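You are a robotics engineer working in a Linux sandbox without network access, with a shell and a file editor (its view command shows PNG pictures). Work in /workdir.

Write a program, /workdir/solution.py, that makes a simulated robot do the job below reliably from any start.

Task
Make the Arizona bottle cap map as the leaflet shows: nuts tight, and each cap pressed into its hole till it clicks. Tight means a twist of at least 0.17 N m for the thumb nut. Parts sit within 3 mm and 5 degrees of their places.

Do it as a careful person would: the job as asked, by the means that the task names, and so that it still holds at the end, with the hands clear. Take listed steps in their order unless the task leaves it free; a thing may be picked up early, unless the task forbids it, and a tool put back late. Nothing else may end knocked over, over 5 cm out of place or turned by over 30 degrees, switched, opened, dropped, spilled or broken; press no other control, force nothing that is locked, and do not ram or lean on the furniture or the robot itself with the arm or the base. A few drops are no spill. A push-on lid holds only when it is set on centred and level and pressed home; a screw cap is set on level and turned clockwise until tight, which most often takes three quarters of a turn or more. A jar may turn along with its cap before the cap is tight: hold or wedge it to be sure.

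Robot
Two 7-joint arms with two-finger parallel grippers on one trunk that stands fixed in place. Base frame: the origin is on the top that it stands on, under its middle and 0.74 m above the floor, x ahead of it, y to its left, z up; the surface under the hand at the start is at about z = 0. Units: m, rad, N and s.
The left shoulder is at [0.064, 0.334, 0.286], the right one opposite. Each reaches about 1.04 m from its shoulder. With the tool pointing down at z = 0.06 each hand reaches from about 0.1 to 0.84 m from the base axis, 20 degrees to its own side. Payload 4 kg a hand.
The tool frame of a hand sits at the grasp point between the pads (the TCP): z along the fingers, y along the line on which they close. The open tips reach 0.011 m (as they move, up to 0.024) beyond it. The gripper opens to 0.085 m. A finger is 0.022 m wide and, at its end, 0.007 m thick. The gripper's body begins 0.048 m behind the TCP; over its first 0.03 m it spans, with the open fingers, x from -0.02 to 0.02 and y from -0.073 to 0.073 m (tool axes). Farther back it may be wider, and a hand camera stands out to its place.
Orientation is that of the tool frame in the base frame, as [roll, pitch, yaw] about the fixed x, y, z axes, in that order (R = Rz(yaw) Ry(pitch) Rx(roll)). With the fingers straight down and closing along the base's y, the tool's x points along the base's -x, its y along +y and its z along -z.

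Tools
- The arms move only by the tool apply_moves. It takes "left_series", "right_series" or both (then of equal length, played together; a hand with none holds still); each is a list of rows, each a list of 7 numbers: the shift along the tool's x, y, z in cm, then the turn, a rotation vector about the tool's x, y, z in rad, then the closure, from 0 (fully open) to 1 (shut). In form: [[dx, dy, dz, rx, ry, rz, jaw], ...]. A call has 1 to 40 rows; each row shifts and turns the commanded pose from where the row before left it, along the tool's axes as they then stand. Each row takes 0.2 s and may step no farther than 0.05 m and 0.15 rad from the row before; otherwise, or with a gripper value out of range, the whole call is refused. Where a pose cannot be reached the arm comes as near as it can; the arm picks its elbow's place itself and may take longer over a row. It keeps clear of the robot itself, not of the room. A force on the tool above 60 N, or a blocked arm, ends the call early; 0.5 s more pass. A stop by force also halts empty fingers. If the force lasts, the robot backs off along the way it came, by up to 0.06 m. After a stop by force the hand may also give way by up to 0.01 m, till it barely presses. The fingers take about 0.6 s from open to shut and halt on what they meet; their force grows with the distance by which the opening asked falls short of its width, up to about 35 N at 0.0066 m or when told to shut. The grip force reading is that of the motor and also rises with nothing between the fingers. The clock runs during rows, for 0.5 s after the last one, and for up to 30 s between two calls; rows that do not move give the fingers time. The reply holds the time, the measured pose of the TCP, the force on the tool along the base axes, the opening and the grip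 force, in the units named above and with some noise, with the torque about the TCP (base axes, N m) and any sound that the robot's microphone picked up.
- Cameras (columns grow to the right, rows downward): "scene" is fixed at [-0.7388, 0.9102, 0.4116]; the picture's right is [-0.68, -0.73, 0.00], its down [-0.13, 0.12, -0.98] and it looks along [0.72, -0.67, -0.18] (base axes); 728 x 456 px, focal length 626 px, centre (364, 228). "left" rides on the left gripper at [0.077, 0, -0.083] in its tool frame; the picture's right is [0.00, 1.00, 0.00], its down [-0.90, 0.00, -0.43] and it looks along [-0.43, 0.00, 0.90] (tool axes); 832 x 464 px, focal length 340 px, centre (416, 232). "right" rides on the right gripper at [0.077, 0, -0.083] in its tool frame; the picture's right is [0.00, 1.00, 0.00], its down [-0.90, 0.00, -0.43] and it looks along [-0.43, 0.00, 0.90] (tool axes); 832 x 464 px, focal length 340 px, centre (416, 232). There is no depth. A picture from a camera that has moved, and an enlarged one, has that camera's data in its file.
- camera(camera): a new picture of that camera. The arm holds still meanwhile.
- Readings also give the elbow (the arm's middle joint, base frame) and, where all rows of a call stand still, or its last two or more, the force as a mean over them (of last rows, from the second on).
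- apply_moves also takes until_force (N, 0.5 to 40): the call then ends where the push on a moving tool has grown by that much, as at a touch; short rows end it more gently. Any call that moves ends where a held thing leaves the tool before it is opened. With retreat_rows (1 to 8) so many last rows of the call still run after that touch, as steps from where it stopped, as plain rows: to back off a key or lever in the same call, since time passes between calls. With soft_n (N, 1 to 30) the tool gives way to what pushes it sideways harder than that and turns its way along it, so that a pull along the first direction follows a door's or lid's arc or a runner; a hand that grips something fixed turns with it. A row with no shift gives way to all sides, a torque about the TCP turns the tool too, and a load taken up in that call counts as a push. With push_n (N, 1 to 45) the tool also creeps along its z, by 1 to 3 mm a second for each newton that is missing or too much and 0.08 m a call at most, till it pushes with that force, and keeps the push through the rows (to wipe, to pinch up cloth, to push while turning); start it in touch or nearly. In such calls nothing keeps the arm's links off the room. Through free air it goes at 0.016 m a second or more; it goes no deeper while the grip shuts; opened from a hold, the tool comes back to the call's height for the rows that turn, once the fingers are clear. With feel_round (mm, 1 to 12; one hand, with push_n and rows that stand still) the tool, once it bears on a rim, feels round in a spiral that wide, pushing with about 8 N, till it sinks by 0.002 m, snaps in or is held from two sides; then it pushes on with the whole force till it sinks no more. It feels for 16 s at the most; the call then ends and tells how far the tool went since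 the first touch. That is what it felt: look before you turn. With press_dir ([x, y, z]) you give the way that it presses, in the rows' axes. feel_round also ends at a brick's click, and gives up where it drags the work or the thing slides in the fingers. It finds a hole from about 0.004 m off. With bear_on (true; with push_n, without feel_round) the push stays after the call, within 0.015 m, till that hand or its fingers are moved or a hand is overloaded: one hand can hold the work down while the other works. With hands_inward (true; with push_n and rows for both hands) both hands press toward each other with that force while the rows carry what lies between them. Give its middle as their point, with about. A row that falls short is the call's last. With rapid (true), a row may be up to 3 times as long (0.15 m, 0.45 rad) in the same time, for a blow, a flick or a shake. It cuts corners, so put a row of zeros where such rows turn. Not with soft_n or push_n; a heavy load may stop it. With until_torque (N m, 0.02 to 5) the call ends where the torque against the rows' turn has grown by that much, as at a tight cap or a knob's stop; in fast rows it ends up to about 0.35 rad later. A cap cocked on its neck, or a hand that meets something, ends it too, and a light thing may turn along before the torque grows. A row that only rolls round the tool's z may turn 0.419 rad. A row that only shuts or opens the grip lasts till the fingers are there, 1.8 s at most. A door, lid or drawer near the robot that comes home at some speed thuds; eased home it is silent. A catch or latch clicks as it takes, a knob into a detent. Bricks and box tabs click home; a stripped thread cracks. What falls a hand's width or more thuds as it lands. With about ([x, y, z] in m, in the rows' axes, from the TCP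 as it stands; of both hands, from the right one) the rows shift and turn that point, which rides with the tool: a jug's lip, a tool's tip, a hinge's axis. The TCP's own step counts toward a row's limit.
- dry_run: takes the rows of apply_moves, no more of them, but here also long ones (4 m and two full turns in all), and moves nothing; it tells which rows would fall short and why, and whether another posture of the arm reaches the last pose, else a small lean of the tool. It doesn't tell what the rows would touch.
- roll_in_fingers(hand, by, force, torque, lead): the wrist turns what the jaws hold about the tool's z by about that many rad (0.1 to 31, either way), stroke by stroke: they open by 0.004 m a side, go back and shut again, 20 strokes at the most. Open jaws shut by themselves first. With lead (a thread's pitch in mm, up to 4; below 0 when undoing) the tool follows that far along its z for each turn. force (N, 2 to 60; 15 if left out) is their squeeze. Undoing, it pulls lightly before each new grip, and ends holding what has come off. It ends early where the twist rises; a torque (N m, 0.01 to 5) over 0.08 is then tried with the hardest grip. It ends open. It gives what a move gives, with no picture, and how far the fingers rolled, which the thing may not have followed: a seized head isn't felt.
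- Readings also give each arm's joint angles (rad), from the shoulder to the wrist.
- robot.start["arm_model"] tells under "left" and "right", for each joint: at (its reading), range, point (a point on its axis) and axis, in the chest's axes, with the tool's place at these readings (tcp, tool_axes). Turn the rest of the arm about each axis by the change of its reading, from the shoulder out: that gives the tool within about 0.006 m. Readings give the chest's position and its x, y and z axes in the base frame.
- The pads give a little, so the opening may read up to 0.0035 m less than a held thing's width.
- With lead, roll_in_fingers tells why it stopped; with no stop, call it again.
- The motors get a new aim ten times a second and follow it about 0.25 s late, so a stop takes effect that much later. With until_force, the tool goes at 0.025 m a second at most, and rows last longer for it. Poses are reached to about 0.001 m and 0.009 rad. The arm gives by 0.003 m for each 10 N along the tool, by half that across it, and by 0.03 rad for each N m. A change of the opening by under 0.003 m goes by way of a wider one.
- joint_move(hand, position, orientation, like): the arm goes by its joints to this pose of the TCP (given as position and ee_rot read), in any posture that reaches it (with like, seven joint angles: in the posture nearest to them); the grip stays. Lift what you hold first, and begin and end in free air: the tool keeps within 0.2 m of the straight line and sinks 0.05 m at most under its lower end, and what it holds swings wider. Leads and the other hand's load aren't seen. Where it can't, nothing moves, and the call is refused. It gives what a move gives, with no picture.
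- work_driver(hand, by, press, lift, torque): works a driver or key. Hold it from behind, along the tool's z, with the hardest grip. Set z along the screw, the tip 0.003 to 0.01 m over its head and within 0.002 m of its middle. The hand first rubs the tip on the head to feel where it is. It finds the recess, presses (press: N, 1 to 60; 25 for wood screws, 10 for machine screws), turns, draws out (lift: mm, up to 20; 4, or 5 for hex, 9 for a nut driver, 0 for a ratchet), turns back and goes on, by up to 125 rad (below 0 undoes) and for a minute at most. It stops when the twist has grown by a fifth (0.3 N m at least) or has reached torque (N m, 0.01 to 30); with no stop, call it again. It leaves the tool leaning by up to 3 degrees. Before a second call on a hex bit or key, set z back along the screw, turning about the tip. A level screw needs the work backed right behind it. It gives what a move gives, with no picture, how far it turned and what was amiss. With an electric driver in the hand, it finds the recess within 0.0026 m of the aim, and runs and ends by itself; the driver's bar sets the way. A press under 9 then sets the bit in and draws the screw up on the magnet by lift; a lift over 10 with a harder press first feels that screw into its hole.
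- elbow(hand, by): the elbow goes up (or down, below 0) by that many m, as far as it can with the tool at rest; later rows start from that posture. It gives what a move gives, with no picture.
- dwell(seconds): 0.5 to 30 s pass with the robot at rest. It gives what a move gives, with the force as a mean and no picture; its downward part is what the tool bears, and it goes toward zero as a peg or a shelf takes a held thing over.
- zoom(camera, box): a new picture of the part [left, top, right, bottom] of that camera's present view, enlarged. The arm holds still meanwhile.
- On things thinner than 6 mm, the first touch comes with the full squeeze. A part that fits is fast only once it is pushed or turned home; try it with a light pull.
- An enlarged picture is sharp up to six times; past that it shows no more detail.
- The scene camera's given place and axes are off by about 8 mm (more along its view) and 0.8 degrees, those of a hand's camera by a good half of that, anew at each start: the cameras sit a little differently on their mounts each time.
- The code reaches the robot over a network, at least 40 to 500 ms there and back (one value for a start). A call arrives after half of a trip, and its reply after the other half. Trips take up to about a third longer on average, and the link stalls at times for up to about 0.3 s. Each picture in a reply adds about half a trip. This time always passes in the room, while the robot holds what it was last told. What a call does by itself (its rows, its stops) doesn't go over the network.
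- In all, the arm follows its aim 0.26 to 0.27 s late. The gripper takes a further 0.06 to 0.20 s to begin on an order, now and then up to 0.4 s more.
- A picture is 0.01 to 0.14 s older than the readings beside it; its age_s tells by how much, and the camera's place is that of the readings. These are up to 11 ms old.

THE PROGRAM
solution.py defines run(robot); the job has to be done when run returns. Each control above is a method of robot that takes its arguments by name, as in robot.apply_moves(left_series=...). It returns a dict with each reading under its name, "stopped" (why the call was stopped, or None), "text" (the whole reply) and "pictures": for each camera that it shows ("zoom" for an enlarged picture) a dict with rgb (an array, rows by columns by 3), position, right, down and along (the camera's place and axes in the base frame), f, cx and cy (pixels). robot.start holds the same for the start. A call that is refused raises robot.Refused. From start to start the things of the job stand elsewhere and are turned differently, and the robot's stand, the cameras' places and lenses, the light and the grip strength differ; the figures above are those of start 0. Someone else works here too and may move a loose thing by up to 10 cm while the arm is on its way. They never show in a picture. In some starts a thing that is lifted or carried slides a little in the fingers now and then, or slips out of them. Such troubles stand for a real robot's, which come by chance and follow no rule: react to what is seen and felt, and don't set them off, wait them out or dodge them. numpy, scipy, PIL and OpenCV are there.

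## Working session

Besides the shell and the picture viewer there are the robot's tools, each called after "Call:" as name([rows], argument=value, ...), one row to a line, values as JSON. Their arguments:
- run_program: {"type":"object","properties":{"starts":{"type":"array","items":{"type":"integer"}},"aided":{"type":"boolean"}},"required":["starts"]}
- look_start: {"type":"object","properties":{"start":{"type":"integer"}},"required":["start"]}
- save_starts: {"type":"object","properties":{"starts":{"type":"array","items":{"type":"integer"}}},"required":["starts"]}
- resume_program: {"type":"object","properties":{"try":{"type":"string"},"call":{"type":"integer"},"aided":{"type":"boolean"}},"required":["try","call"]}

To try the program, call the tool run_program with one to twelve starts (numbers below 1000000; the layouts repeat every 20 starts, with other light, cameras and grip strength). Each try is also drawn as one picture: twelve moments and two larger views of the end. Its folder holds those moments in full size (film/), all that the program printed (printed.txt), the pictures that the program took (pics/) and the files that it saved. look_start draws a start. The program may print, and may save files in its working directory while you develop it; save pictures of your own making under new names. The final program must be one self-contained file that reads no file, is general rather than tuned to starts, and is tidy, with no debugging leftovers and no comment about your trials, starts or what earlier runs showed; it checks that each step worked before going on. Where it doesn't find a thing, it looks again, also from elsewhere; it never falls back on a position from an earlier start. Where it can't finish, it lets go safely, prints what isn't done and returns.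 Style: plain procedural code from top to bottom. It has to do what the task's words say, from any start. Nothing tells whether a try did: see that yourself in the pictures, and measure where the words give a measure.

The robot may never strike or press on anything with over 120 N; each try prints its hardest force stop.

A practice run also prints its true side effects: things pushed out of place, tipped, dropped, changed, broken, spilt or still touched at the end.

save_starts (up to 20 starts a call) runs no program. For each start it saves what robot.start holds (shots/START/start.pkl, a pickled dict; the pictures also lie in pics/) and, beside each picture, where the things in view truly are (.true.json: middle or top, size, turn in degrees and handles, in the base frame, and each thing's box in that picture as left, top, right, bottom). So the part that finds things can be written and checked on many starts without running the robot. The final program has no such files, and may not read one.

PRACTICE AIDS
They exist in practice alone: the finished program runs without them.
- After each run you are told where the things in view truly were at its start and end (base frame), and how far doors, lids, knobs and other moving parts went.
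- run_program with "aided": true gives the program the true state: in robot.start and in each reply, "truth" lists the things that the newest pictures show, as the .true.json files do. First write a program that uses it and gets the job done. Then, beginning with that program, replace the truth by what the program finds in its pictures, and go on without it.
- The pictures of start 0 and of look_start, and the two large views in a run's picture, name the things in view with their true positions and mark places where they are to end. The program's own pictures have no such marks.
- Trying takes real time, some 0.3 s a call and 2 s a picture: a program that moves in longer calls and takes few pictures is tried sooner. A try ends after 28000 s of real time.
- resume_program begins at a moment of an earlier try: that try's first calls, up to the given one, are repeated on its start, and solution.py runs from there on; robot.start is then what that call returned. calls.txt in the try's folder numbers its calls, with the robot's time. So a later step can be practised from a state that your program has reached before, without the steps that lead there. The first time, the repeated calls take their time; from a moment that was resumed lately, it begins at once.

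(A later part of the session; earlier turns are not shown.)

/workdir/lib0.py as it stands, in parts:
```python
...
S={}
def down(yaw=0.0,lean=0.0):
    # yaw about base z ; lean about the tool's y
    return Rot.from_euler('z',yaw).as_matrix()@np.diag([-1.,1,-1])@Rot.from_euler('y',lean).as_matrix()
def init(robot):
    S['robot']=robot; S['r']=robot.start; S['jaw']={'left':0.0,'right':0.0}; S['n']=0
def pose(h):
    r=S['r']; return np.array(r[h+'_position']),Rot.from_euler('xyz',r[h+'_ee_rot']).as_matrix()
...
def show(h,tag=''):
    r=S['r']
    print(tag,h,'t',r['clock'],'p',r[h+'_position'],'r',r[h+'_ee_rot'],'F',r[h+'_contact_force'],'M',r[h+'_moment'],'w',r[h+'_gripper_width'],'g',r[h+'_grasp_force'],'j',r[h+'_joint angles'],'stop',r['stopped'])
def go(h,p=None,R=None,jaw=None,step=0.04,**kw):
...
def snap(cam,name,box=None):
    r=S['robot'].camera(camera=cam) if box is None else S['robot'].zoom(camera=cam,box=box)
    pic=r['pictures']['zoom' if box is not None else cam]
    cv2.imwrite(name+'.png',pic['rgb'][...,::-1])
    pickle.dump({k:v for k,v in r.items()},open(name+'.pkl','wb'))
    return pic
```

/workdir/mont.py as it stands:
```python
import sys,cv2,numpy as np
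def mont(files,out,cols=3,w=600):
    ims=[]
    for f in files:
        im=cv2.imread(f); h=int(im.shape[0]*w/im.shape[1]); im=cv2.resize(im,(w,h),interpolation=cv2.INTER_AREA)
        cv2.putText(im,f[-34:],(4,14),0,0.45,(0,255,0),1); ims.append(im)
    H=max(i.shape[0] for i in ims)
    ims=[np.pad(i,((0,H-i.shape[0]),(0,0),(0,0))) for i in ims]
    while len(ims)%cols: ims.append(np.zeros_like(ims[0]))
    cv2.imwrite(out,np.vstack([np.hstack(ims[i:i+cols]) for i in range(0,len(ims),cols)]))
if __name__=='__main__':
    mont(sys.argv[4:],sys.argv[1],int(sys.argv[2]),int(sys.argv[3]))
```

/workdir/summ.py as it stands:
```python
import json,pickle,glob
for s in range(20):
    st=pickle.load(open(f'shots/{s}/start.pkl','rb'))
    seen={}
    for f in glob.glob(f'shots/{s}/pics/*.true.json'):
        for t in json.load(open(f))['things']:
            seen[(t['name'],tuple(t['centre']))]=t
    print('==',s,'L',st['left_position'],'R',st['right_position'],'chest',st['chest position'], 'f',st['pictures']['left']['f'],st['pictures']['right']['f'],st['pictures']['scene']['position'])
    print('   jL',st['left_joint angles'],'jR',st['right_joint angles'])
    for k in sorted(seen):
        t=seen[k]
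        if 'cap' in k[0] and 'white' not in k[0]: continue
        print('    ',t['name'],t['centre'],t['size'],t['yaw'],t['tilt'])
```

```bash
cd /workdir; ls runs/003_start0 runs/003_start0/pics; cat runs/003_start0/calls.txt | cut -c1-200; python3 - <<'E'
import cv2,numpy as np
d='runs/003_start0/'
ims=[cv2.imread(d+f'z{k}.png')[::-1,::-1] for k in range(8)]
print(ims[0].shape)
cv2.imwrite('v/a.png',np.vstack([np.hstack(ims[::-1][:4]),np.hstack(ims[::-1][4:])]))
ims=[cv2.imread(d+f'a{k}.png')[::-1,::-1] for k in range(4)]
cv2.imwrite('v/b.png',np.vstack([np.hstack(ims[:2]),np.hstack(ims[2:])]))
E
```

```text
runs/003_start0:
a0.pkl
a0.png
a1.pkl
a1.png
a2.pkl
a2.png
a3.pkl
a3.png
calls.txt
film
film.png
pics
printed.txt
solution.py
z0.pkl
z0.png
z1.pkl
z1.png
z2.pkl
z2.png
z3.pkl
z3.png
z4.pkl
z4.png
z5.pkl
z5.png
z6.pkl
z6.png
z7.pkl
z7.png

runs/003_start0/pics:
000_left.json
000_left.png
000_right.json
000_right.png
000_scene.json
000_scene.png
002_left.json
002_left.png
004_left.json
004_left.png
006_left.json
006_left.png
009_left.json
009_left.png
010_zoom.json
010_zoom.png
011_zoom.json
011_zoom.png
012_zoom.json
012_zoom.png
013_zoom.json
013_zoom.png
014_zoom.json
014_zoom.png
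015_zoom.json
015_zoom.png
016_zoom.json
016_zoom.png
017_zoom.json
017_zoom.png
018_left.json
018_left.png
019_zoom.json
019_zoom.png
1 1.2 s apply_moves
2 1.4 s camera
3 3.3 s apply_moves
4 3.5 s camera
5 4.9 s apply_moves
6 5.1 s camera
7 6.5 s apply_moves
8 6.7 s camera
9 7.0 s zoom
10 7.3 s zoom
11 7.6 s zoom
12 7.9 s zoom
13 8.2 s zoom
14 8.5 s zoom
15 8.8 s zoom
16 9.1 s zoom
17 9.4 s camera
18 9.7 s zoom
(464, 832, 3)
```

View /workdir/v/a.png

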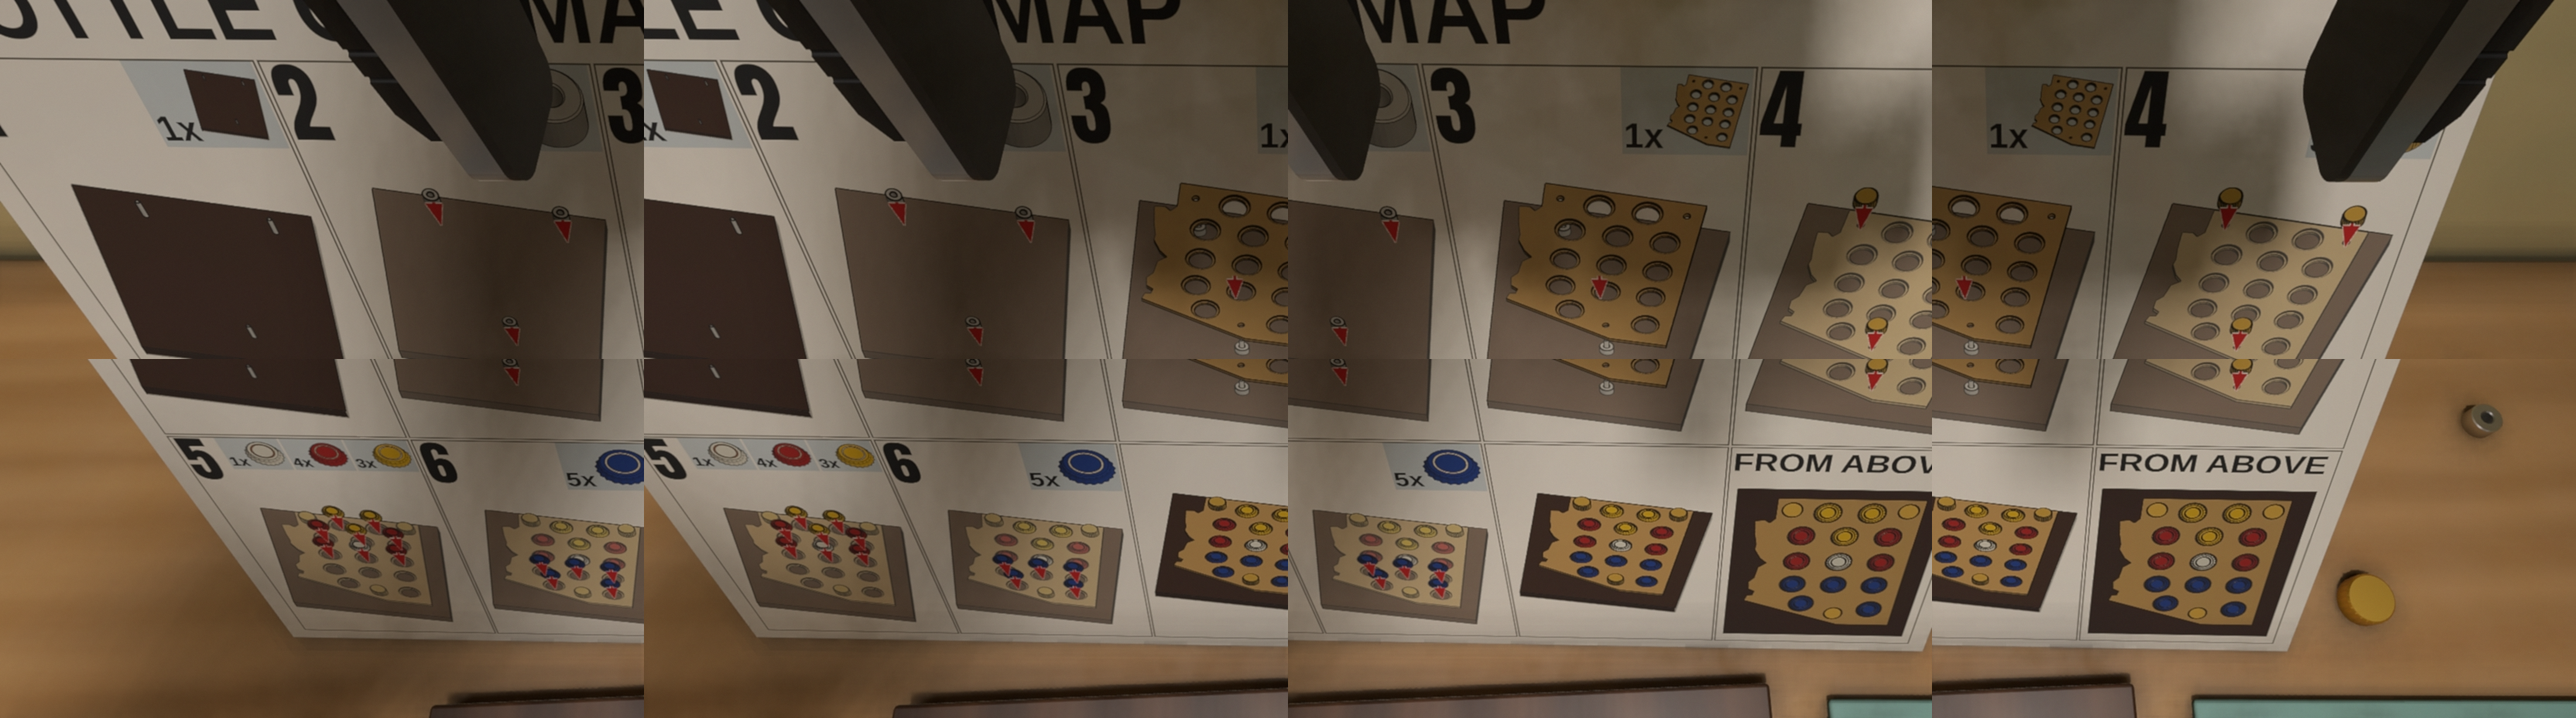

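View /workdir/v/b.png

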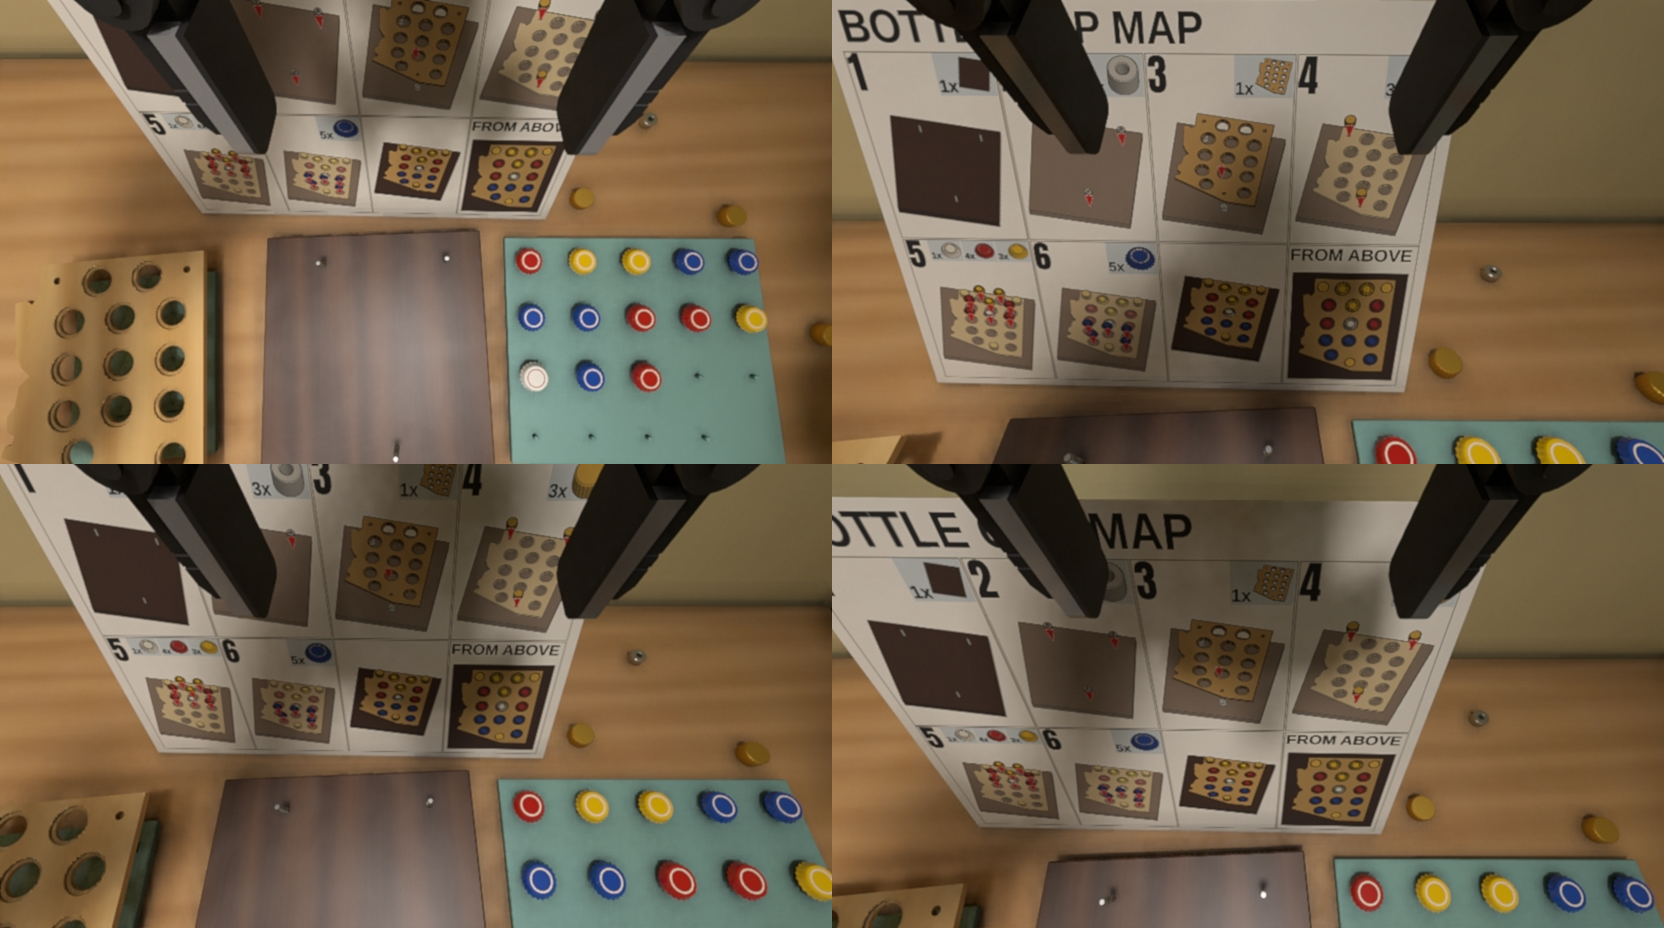

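```bash
cd /workdir
cat >> lib0.py <<'E'
def hand(theta,lean=0.0):
    # theta: base direction (deg) of the tool's x (the camera's side)
    return down(np.radians(theta)-np.pi,lean)
def turn_go(h,p,th0,th1,lean=0.0,**kw):
    n=int(np.ceil(abs(th1-th0)/120))or 1
    p0,_=pose(h)
    for i in range(1,n+1):
        go(h,p0+(np.array(p)-p0)*i/n,hand(th0+(th1-th0)*i/n,lean),**kw)
def still(h,n=2): 
    S['r']=S['robot'].apply_moves(**{h+'_series':[[0,0,0,0,0,0,S['jaw'][h]]]*n}); show(h,'still')
def look(h,cam,th,lean=0.44,name=None,wait=True):
    R=hand(th,lean); p=np.array(cam)-R@np.array([0.077,0,-0.083])
    go(h,p,R)
    if wait: still(h)
    if name: snap(h,name)
E
cat > e2.py <<'E'
def run(robot):
    init(robot)
    go('left',[0.33,0.38,0.30],hand(180))
    look('left',[0.33,0.38,0.33],180,name='c0')
    look('left',[0.33,0.38,0.22],180,name='c1')
    snap('left','c1z',[330,150,500,245])
    look('left',[0.26,0.38,0.17],180,lean=0,name='c2')
    snap('left','c2z',[330,150,500,245])
    look('left',[0.2,0.38,0.14],180,lean=-0.5,name='c3')
    look('left',[0.25,0.45,0.35],180)
    k=0
    for cam,th,lean in [([0.33,-0.2,0.40],180,0.44),([0.33,-0.2,0.30],135,0.44),([0.33,-0.2,0.30],90,0.44),([0.35,-0.2,0.28],30,0.44),([0.35,-0.2,0.28],-30,0.44),([0.35,-0.25,0.28],-90,0.3),([0.35,-0.3,0.20],-90,0.0),([0.45,-0.2,0.20],0,0.0),([0.35,-0.1,0.20],90,0.0),([0.28,-0.15,0.18],170,0.0),([0.33,-0.1,0.2],170,0.44)]:
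        look('right',cam,th,lean,name='k%d'%k);k+=1
    snap('right','capz',[330,150,500,245])
    go('right',[0.313,-0.27,0.08],hand(120));still('right');snap('right','s0');snap('right','s0z',[330,180,500,275])
    go('right',[0.253,-0.132,0.08],hand(120));still('right');snap('right','n0');snap('right','n0z',[330,180,500,275])
    go('right',[0.3,0.1,0.15],hand(170))
    look('right',[0.33,0.11,0.35],170,name='p0')
    go('right',[0.42,0.04,0.10],hand(170));still('right');snap('right','p1');snap('right','p1z',[330,150,500,245])
    for j in (0.4,0.6,0.8,1.0):
        go('right',jaw=j);still('right');snap('right','f%d'%int(j*10))
E
cat lib0.py e2.py > solution.py
```

```text
(no output)
```

Call:
run_program(starts=[5], aided=true)

```text
start 5: the program ran to its end; ended at 88 s after 79 calls; force stops 0; side effects: none; picture: runs/004_start5/film.png
truly, at the start (base frame, m): map plaque middle [0.325, 0.113, 0.024], turned -91.0 degrees; plywood state cutout middle [0.329, 0.378, 0.041], turned -85.0 degrees; spacer middle [0.262, -0.401, 0.006], turned -81.0 degrees; spacer middle [0.313, -0.27, 0.016], turned 101.0 degrees; spacer middle [0.586, -0.182, 0.006], turned -130.0 degrees; thumb nut middle [0.253, -0.132, 0.018], turned 137.0 degrees; thumb nut middle [0.153, -0.101, 0.008], turned -142.0 degrees; thumb nut middle [0.522, -0.298, 0.008], turned 142.0 degrees; yellow bottle cap middle [0.429, -0.143, 0.021], turned 0.0 degrees; yellow bottle cap middle [0.365, -0.329, 0.021], turned 0.0 degrees; red bottle cap middle [0.429, -0.081, 0.021], turned 0.0 degrees; yellow bottle cap middle [0.429, -0.205, 0.021], turned 0.0 degrees; red bottle cap middle [0.301, -0.205, 0.021], turned 0.0 degrees; red bottle cap middle [0.365,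 -0.205, 0.021], turned 0.0 degrees; white bottle cap middle [0.301, -0.081, 0.021], turned 0.0 degrees; red bottle cap middle [0.365, -0.267, 0.021], turned 0.0 degrees
truly, at the end (base frame, m): map plaque middle [0.325, 0.113, 0.024], turned -91.0 degrees; plywood state cutout middle [0.329, 0.378, 0.041], turned -85.0 degrees; spacer middle [0.262, -0.401, 0.006], turned -81.0 degrees; spacer middle [0.313, -0.27, 0.016], turned 101.0 degrees; spacer middle [0.586, -0.182, 0.006], turned -130.0 degrees; thumb nut middle [0.153, -0.101, 0.008], turned -142.0 degrees; thumb nut middle [0.522, -0.298, 0.008], turned 142.0 degrees; yellow bottle cap middle [0.429, -0.143, 0.021], turned 0.0 degrees; yellow bottle cap middle [0.365, -0.329, 0.021], turned 0.0 degrees; red bottle cap middle [0.429, -0.081, 0.021], turned 0.0 degrees; yellow bottle cap middle [0.429, -0.205, 0.021], turned 0.0 degrees; red bottle cap middle [0.365, -0.205, 0.021], turned 0.0 degrees; white bottle cap middle [0.301, -0.081, 0.021], turned 0.0 degrees; red bottle cap middle [0.365, -0.267, 0.021], turned 0.0 degrees; blue bottle cap middle [0.365, -0.143, 0.021], turned 0.0 degrees; blue bottle cap middle [0.429, -0.329, 0.021], turned 0.0 degrees
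 w 0.0851 g 0.0 j [-1.798, -0.634, -2.616, 1.574, -0.351, 1.03, 2.248] stop None
go [0.3638 0.104  0.2421] right t 72.9 p [0.3644, 0.1039, 0.2417] r [-3.14, -0.438, 2.969] F [-0.8, -0.8, 0.3] M [0.0, -0.02, 0.01] w 0.0851 g 0.0 j [-2.238, -0.789, -2.719, 1.016, -0.585, 1.724, 2.431] stop None
still right t 74.0 p [0.3646, 0.1037, 0.2414] r [-3.14, -0.44, 2.967] F [0.7, -0.7, -0.1] M [-0.01, 0.04, -0.04] w 0.0851 g 0.1 j [-2.239, -0.791, -2.719, 1.016, -0.586, 1.726, 2.431] stop None
go [0.42 0.04 0.1 ] right t 75.9 p [0.4191, 0.0409, 0.1002] r [3.136, -0.003, 2.969] F [-0.8, -0.6, -0.5] M [-0.04, -0.03, 0.01] w 0.0851 g 0.1 j [-2.023, -0.777, -2.513, 1.538, -0.52, 0.997, 2.628] stop None
still right t 77.0 p [0.4189, 0.041, 0.1002] r [3.136, -0.001, 2.967] F [-0.8, -0.3, 0.3] M [-0.01, 0.0, -0.02] w 0.0851 g 0.0 j [-2.021, -0.777, -2.512, 1.538, -0.52, 0.995, 2.627] stop None
go [0.4189 0.041  0.1002] right t 78.9 p [0.4189, 0.041, 0.1001] r [3.136, -0.001, 2.967] F [0.3, -0.5, 0.3] M [0.01, 0.04, 0.0] w 0.051 g 0.1 j [-2.021, -0.777, -2.512, 1.538, -0.52, 0.995, 2.627] stop None
still right t 80.0 p [0.4189, 0.041, 0.1001] r [3.136, -0.001, 2.967] F [-0.2, 0.9, 0.4] M [-0.03, 0.01, -0.03] w 0.051 g 0.0 j [-2.021, -0.777, -2.512, 1.538, -0.52, 0.995, 2.627] stop None
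go [0.4189 0.041  0.1001] right t 81.6 p [0.4189, 0.0409, 0.1001] r [3.136, -0.001, 2.967] F [0.2, -0.2, 0.7] M [-0.01, 0.01, 0.01] w 0.0339 g 0.1 j [-2.021, -0.777, -2.512, 1.538, -0.52, 0.995, 2.627] stop None
still right t 82.7 p [0.4189, 0.0409, 0.1001] r [3.136, -0.001, 2.967] F [0.9, -0.3, -0.4] M [0.01, 0.0, 0.0] w 0.0339 g 0.0 j [-2.021, -0.777, -2.512, 1.538, -0.52, 0.995, 2.627] stop None
go [0.4189 0.0409 0.1001] right t 84.2 p [0.4189, 0.0409, 0.1001] r [3.136, -0.001, 2.967] F [0.3, 0.4, 0.0] M [-0.02, -0.02, 0.0] w 0.0171 g 0.1 j [-2.021, -0.777, -2.512, 1.538, -0.52, 0.995, 2.627] stop None
still right t 85.3 p [0.4189, 0.0409, 0.1001] r [3.136, -0.001, 2.967] F [0.8, -0.1, -0.4] M [-0.01, 0.0, 0.01] w 0.0171 g 0.1 j [-2.021, -0.777, -2.512, 1.538, -0.52, 0.995, 2.627] stop None
go [0.4189 0.0409 0.1001] right t 86.9 p [0.4189, 0.0409, 0.1001] r [3.136, -0.001, 2.967] F [0.3, -0.3, 0.2] M [-0.02, -0.01, 0.02] w 0.0002 g 16.1 j [-2.021, -0.777, -2.512, 1.538, -0.52, 0.995, 2.627] stop None
still right t 88.0 p [0.4189, 0.0409, 0.1001] r [3.136, -0.001, 2.967] F [0.1, 0.1, -0.1] M [0.0, -0.02, -0.01] w 0.0002 g 16.1 j [-2.021, -0.777, -2.512, 1.538, -0.52, 0.995, 2.627] stop None
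```

```bash
cd /workdir; d=runs/004_start5; grep -v '^still' $d/printed.txt | head -16 | sed 's/F \[.*j /j /'; python3 mont.py v/a.png 2 832 $d/{c0,c1,c1z,c2,c2z,c3}.png;  python3 mont.py v/b.png 2 832 $d/{capz,s0,s0z,n0z,p0,p1z,f6,f10}.png
```

```text
go [0.33 0.38 0.3 ] left t 5.5 p [0.3294, 0.3791, 0.2994] r [-3.138, 0.001, -3.142] j [-1.688, 0.309, -1.801, 1.918, 0.307, 1.306, 2.934] stop None
go [0.3643 0.38   0.2221] left t 7.2 p [0.3648, 0.3804, 0.2226] r [3.136, -0.447, -3.137] j [-0.792, 0.709, -1.136, 1.677, 0.473, 1.606, 2.663] stop None
go [0.3643 0.38   0.1121] left t 10.0 p [0.3636, 0.3806, 0.1126] r [3.14, -0.438, -3.138] j [-0.735, 0.871, -1.021, 1.824, 0.62, 1.351, 2.573] stop None
go [0.337 0.38  0.087] left t 13.2 p [0.3377, 0.3796, 0.0861] r [-3.14, -0.005, -3.142] j [-0.949, 0.632, -1.072, 2.313, 0.901, 0.721, 2.354] stop None
go [0.3074 0.38   0.1041] left t 16.0 p [0.3249, 0.3794, 0.0939] r [-3.14, 0.197, -3.142] j [-1.051, 0.463, -1.045, 2.524, 1.182, 0.407, 2.124] stop None
go [0.2843 0.45   0.2421] left t 19.6 p [0.2828, 0.4508, 0.2423] r [3.142, -0.431, 3.138] j [-1.204, 0.628, -1.349, 1.855, 0.511, 1.618, 2.808] stop None
go [ 0.3643 -0.2     0.2921] right t 22.2 p [0.3643, -0.1993, 0.2927] r [-3.135, -0.443, 3.14] j [-0.36, 0.637, -1.133, 1.491, 0.267, 1.698, 2.344] stop None
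go [ 0.3543 -0.2243  0.1921] right t 25.5 p [0.3551, -0.2246, 0.1915] r [3.14, -0.441, 2.358] j [-0.646, 0.571, -0.981, 1.897, 0.086, 1.121, 2.007] stop None
go [ 0.33   -0.2343  0.1921] right t 28.8 p [0.3291, -0.2345, 0.1902] r [-3.141, -0.435, 1.568] j [-0.97, 0.269, -0.99, 2.238, -0.305, 0.775, 1.785] stop None
go [ 0.3203 -0.2172  0.1721] right t 32.8 p [0.3225, -0.219, 0.1768] r [-3.138, -0.438, 0.658] j [-1.372, -0.288, -1.216, 2.531, -1.063, 0.672, 1.637] stop None
go [ 0.3203 -0.1828  0.1721] right t 36.6 p [0.3206, -0.1931, 0.173] r [3.138, -0.445, -0.204] j [-1.11, -0.738, -1.286, 2.426, -0.885, 0.681, 0.185] stop None
go [ 0.35  -0.201  0.178] right t 41.7 p [0.3504, -0.2014, 0.1777] r [3.136, -0.298, -1.566] j [-1.632, -0.997, -1.428, 1.962, -0.712, 1.349, -1.145] stop None
go [ 0.35  -0.223  0.117] right t 44.3 p [0.3508, -0.2219, 0.1167] r [-3.14, 0.0, -1.571] j [-1.885, -0.85, -1.604, 2.196, -0.965, 1.152, -0.777] stop None
go [ 0.373 -0.2    0.117] right t 48.8 p [0.3723, -0.2004, 0.117] r [-3.14, 0.002, 0.002] j [-1.998, -0.628, -1.972, 2.112, -0.754, 0.913, 0.469] stop None
go [ 0.35  -0.177  0.117] right t 53.3 p [0.3504, -0.1768, 0.1171] r [3.138, 0.005, 1.575] j [-2.128, -0.443, -2.361, 2.149, -0.464, 0.721, 1.649] stop None
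go [ 0.3558 -0.1634  0.097 ] right t 57.4 p [0.3559, -0.1637, 0.0969] r [3.138, -0.004, 2.967] j [-2.447, -0.431, -2.805, 2.15, -0.255, 0.599, 2.793] stop None
```

View /workdir/v/a.png

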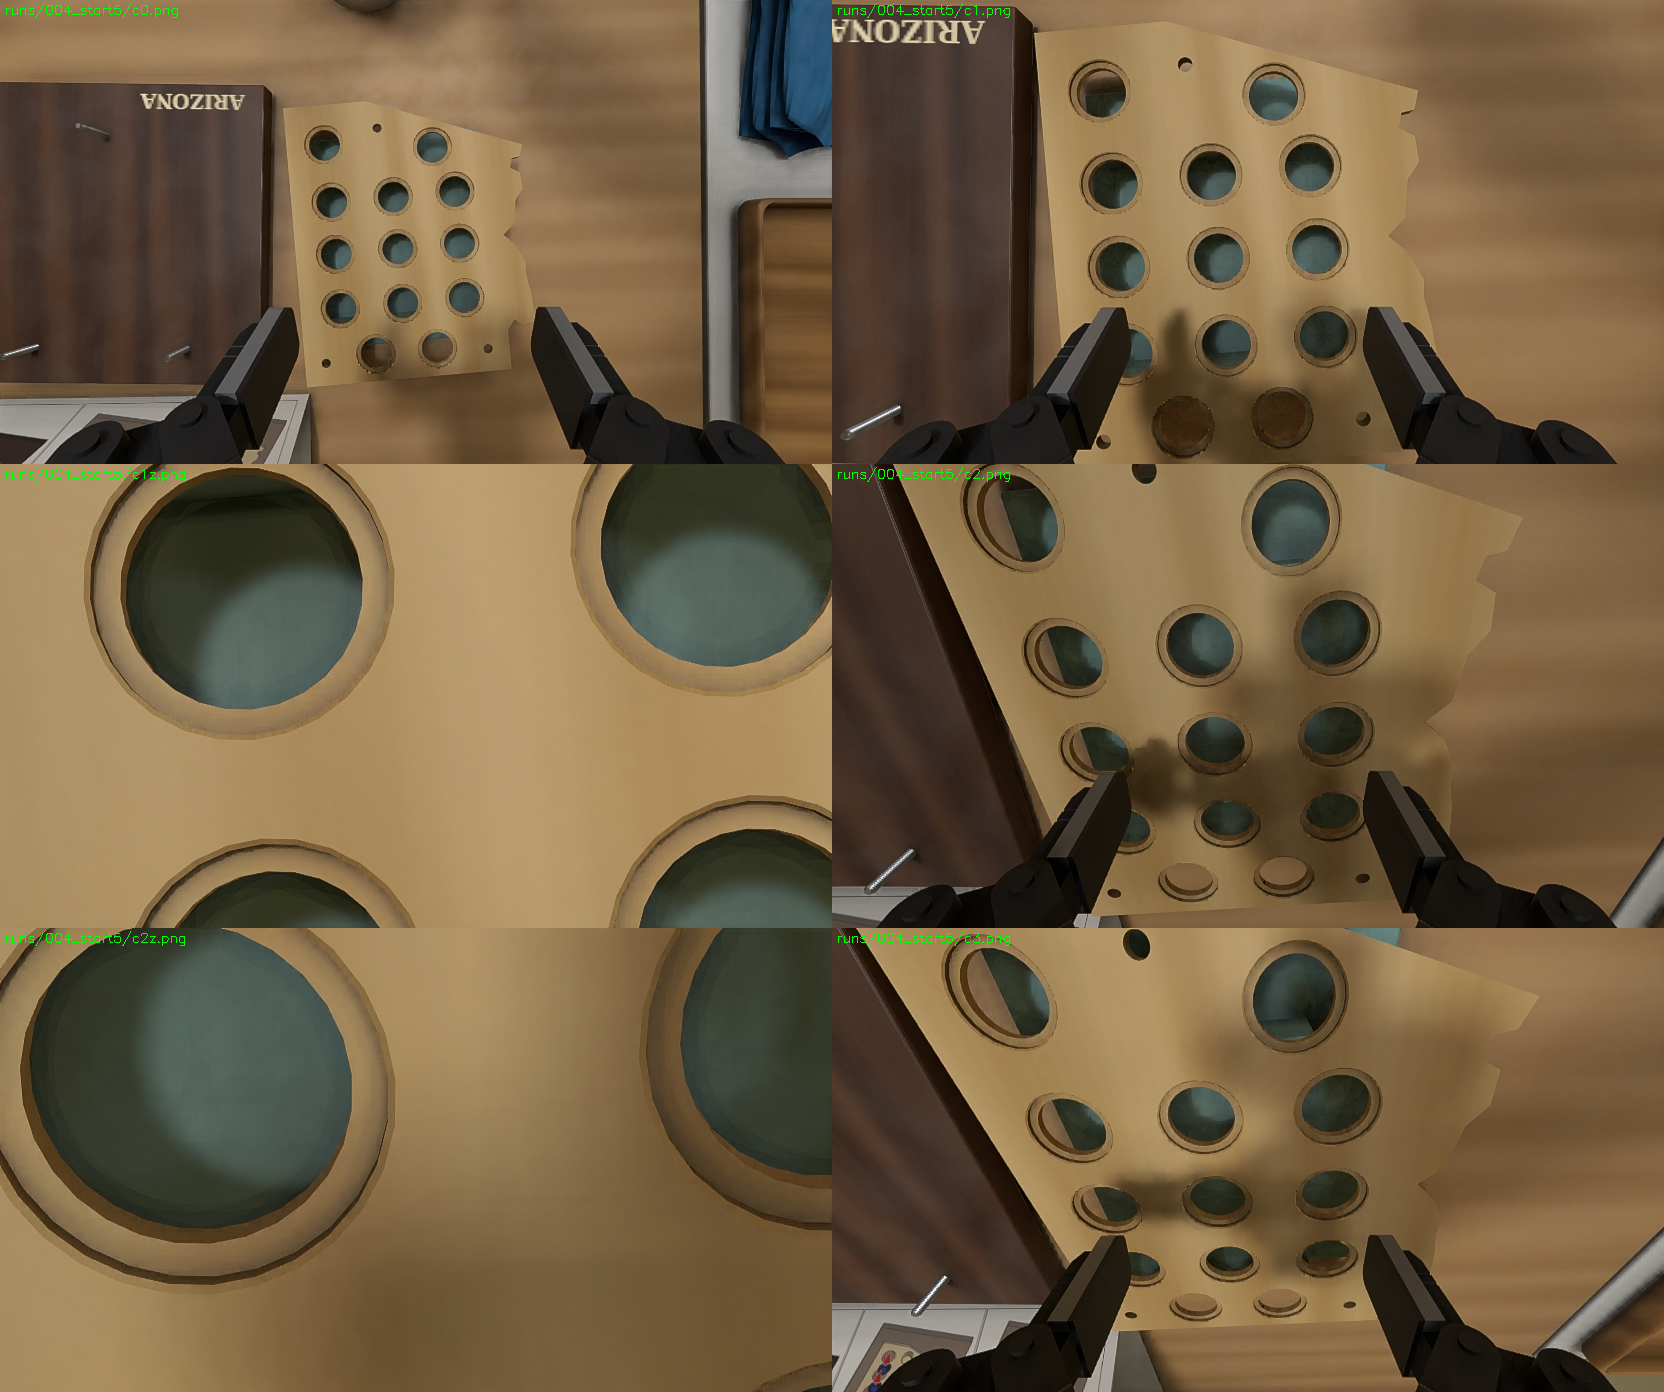

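View /workdir/v/b.png

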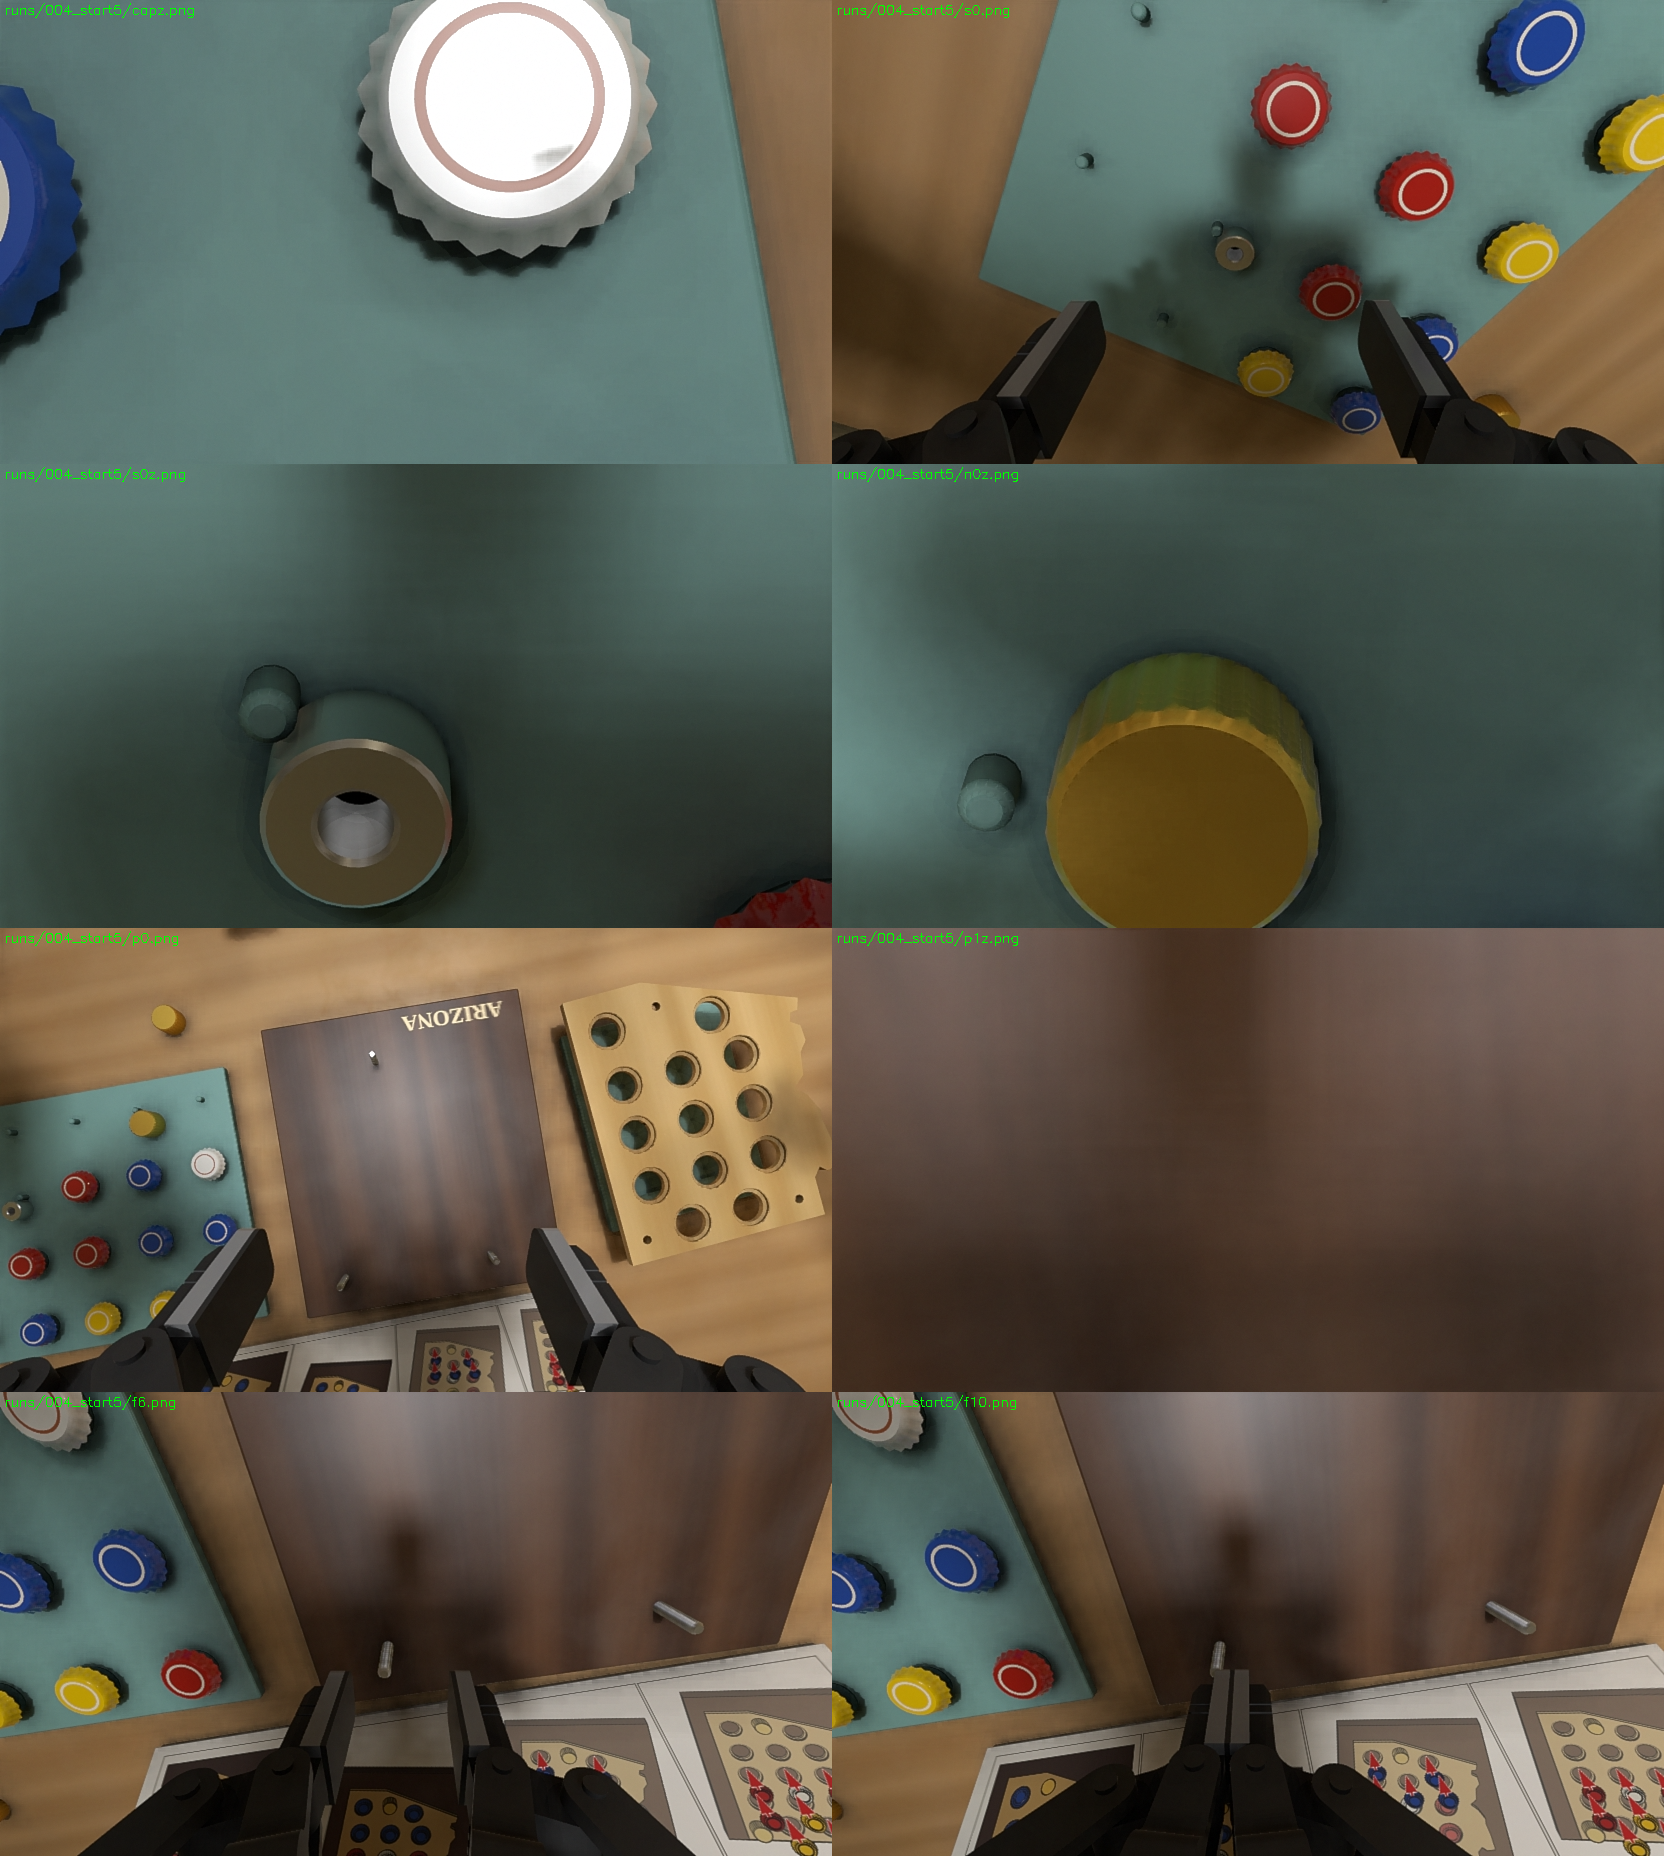

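```bash
cd /workdir; cat > vis0.py <<'E'
import numpy as np, cv2, pickle
from scipy.spatial.transform import Rotation as Rot
from scipy.optimize import least_squares
from scipy.ndimage import map_coordinates, gaussian_filter
def load(f):
    r=pickle.load(open(f,'rb')); p=list(r['pictures'].values())[0]; return r,p
def cam(p,x=np.zeros(10)):
    A=np.array([p['right'],p['down'],p['along']]).T
    U,_,V=np.linalg.svd(A);A=U@V
    return dict(o=p['position']+A@x[:3],A=A@Rot.from_rotvec(x[3:6]).as_matrix(),f=p['f']*(1+x[6]),c=np.array([p['cx'],p['cy']])+x[7:9]*p['f']/339.5,k=x[9],rgb=p['rgb'])
def proj(c,P):
    q=(np.asarray(P)-c['o'])@c['A']; n=q[...,:2]/q[...,2:]
    n=n*(1+c['k']*(n**2).sum(-1,keepdims=True))
    return n*c['f']+c['c']
def back(c,uv,z):
    n0=(np.asarray(uv,float)-c['c'])/c['f'];n=n0
    for i in range(6): n=n0/(1+c['k']*(n**2).sum(-1,keepdims=True))
    d=np.concatenate([n,np.ones_like(n[...,:1])],-1)@c['A'].T
    return c['o']+d*((z-c['o'][2])/d[...,2:])
def samp(c,P,img=None):
    uv=proj(c,P)-0.5; img=c['rgb'].astype(np.float32) if img is None else img
    return cv2.remap(img,uv[...,0].astype(np.float32),uv[...,1].astype(np.float32),cv2.INTER_LINEAR)
def rect(c,ctr,half,res,z):
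    g=np.arange(-half,half+1e-9,res); X,Y=np.meshgrid(ctr[0]-g,ctr[1]-g,indexing='ij')
    return samp(c,np.stack([X,Y,np.full_like(X,z)],-1))
def ring(c,P,r0=0.0096,span=0.006):
    res=0.0003; half=r0+span+0.002
    im=rect(c,P,half,res,P[2])[...,2]
    n=int((r0+0.002)/res); g=np.arange(-n,n+1)*res; rr=np.hypot(*np.meshgrid(g,g))
    K=np.exp(-((rr-r0)/0.0006)**2)-0.5*np.exp(-((rr-r0-0.0014)/0.0006)**2)-0.5*np.exp(-((rr-r0+0.0014)/0.0006)**2)
    m=np.abs(cv2.matchTemplate(im,K.astype(np.float32),cv2.TM_CCOEFF_NORMED))
    i,j=np.unravel_index(m.argmax(),m.shape)
    ctr=np.array([P[0]+half-(i+n)*res,P[1]+half-(j+n)*res,P[2]])
    a=np.linspace(0,2*np.pi,48,endpoint=False); d=np.stack([np.cos(a),np.sin(a),0*a],-1)
    for it in range(3):
        rs=np.arange(-0.002,0.002001,0.0001)
        v=samp(c,ctr+d[:,None]*(r0+rs)[None,:,None])[...,2]
        v=v-np.linspace(v[:,0],v[:,-1],len(rs)).T
        v*=np.sign(v.sum()); w=np.clip(v-0.3*v.max(1,keepdims=True),0,None)+1e-9
        e=(w*rs).sum(1)/w.sum(1)
        M=np.c_[d[:,:2],np.ones(48)]; s=np.linalg.lstsq(M,e,rcond=None)[0]; ctr[:2]+=s[:2]
    return ctr,r0+s[2],m.max(),np.std(e-M@s)
E
cat > cal1.py <<'E'
from vis0 import *
import sys
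d=sys.argv[1]
caps=[(0.429-0.064*i,-0.081-0.062*j,0.024) for i in range(3) for j in range(5) if not(i==2 and j>2)]
obs=[];pics=[]
for k in range(11):
    r,p=load(f'{d}/k{k}.pkl');c=cam(p);pics.append(p)
    R=Rot.from_euler('xyz',r['right_ee_rot']).as_matrix()
    print(k,np.round(R.T@(p['position']-r['right_position']),4),np.round(Rot.from_matrix(R.T@c['A']).as_rotvec(),4))
    for i,P in enumerate(caps):
        uv=proj(c,P)
        if not(30<uv[0]<800 and 30<uv[1]<(290 if abs(uv[0]-416)>60 else 440)):continue
        q,rad,sc,sd=ring(c,np.array(P),span=0.011)
        if sc>0.4 and sd<0.0003: obs.append((k,i,proj(c,q),rad))
print(len(obs),np.mean([o[3] for o in obs]))
def fit(mask):
    mask=np.array(mask,bool)
    def res(v):
        x=np.zeros(10);x[mask]=v[:mask.sum()];P=v[mask.sum():].reshape(-1,3)
        cs=[cam(p,x) for p in pics]
        return np.concatenate([proj(cs[k],P[i])-uv for k,i,uv,_ in obs])
    s=least_squares(res,np.r_[np.zeros(mask.sum()),np.ravel(caps)],loss='soft_l1',f_scale=0.3,x_scale=0.001)
    print(np.round(s.x[:mask.sum()],4),'rms',np.sqrt(np.mean(s.fun**2)));e=(s.x[mask.sum():].reshape(-1,3)-caps)*1000;print('mean err',e.mean(0).round(2),'sd',e.std(0).round(2))
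    e=s.fun.reshape(-1,2)
    print([np.round(e[[o[0]==k for o in obs]].mean(0),2).tolist() for k in range(11)])
fit([1]*6+[0]*4);fit([1]*7+[0]*3);fit([1]*7+[0,0,1]);fit([1]*10)
E
python3 cal1.py runs/004_start5
```

```text
Traceback (most recent call last):
  File "/workdir/cal1.py", line 8, in <module>
    R=Rot.from_euler('xyz',r['right_ee_rot']).as_matrix()
                           ~^^^^^^^^^^^^^^^^
KeyError: 'right_ee_rot'
```

```bash
cd /workdir; python3 -c "
import pickle
r=pickle.load(open('runs/004_start5/k0.pkl','rb'));print(r.keys());print({k:v for k,v in r['pictures']['right'].items() if k!='rgb'}); print(r['truth'][:2])
r=pickle.load(open('runs/004_start5/capz.pkl','rb'));print({k:v for k,v in r['pictures']['zoom'].items() if k!='rgb'})"; sed -i "/R=Rot.from_euler('xyz',r/d;/print(k,np.round(R.T/d" cal1.py; python3 cal1.py runs/004_start5
```

```text
dict_keys(['stopped', 'text', 'taken', 'truth', 'pictures'])
{'position': array([ 0.3305, -0.1992,  0.4013]), 'right': array([-4.0e-04,  1.0e+00, -2.9e-03]), 'down': array([1.0e+00, 4.0e-04, 4.6e-03]), 'along': array([ 0.0046, -0.0029, -1.    ]), 'f': 339.5, 'cx': 416.0, 'cy': 232.0, 'age_s': 0.046}
[{'name': 'map plaque', 'centre': [0.325, 0.113, 0.024], 'size': [0.25, 0.28, 0.047], 'yaw': -91.0, 'tilt': 0, 'foot_top_z': [0.0, 0.047]}, {'name': 'plywood state cutout', 'centre': [0.329, 0.378, 0.041], 'size': [0.202, 0.24, 0.006], 'yaw': -85.0, 'tilt': 0, 'foot_top_z': [0.038, 0.044]}]
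{'position': array([ 0.33  , -0.1004,  0.2004]), 'right': array([ 0.1723,  0.985 , -0.0027]), 'down': array([ 0.985 , -0.1723,  0.0051]), 'along': array([ 0.0045, -0.0035, -1.    ]), 'f': 1658.0, 'cx': 420.9, 'cy': 400.5, 'age_s': 0.045}
98 0.009475996998070352
[0.0055 0.0002 0.0059 0.0069 0.0012 0.0032] rms 0.11997612989345179
mean err [ 0.4  -0.09  0.8 ] sd [0.31 0.18 0.16]
[[-0.03, -0.05], [-0.01, -0.01], [-0.03, -0.01], [0.16, 0.03], [-0.13, 0.07], [0.0, -0.13], [0.29, 0.03], [-0.13, -0.14], [0.01, 0.19], [0.05, 0.04], [-0.08, 0.0]]
[ 0.0055  0.0002  0.006   0.0069  0.0012  0.0033 -0.0005] rms 0.11958735158243651
mean err [ 0.4  -0.09  0.83] sd [0.31 0.18 0.16]
[[-0.02, -0.05], [-0.02, -0.01], [-0.04, -0.01], [0.16, 0.04], [-0.12, 0.07], [0.0, -0.13], [0.28, 0.02], [-0.13, -0.14], [0.01, 0.19], [0.05, 0.05], [-0.07, -0.0]]
[ 0.0055  0.0002  0.006   0.0069  0.0012  0.0033 -0.0005 -0.0006] rms 0.11960796554925689
mean err [ 0.4  -0.09  0.83] sd [0.31 0.18 0.16]
[[-0.02, -0.05], [-0.02, -0.01], [-0.04, -0.01], [0.16, 0.04], [-0.12, 0.07], [0.0, -0.13], [0.28, 0.03], [-0.13, -0.14], [0.01, 0.19], [0.05, 0.05], [-0.06, -0.0]]
[ 5.500e-03  3.000e-04  5.900e-03  6.400e-03  1.300e-03  3.600e-03
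 -5.000e-04  3.350e-02  3.037e-01 -3.000e-04] rms 0.1188102986330377
mean err [ 0.4  -0.1   0.89] sd [0.34 0.19 0.16]
[[-0.02, -0.01], [-0.01, -0.02], [-0.04, -0.02], [0.15, 0.04], [-0.12, 0.07], [0.01, -0.14], [0.29, 0.02], [-0.13, -0.14], [0.01, 0.2], [0.05, 0.05], [-0.06, -0.01]]
```

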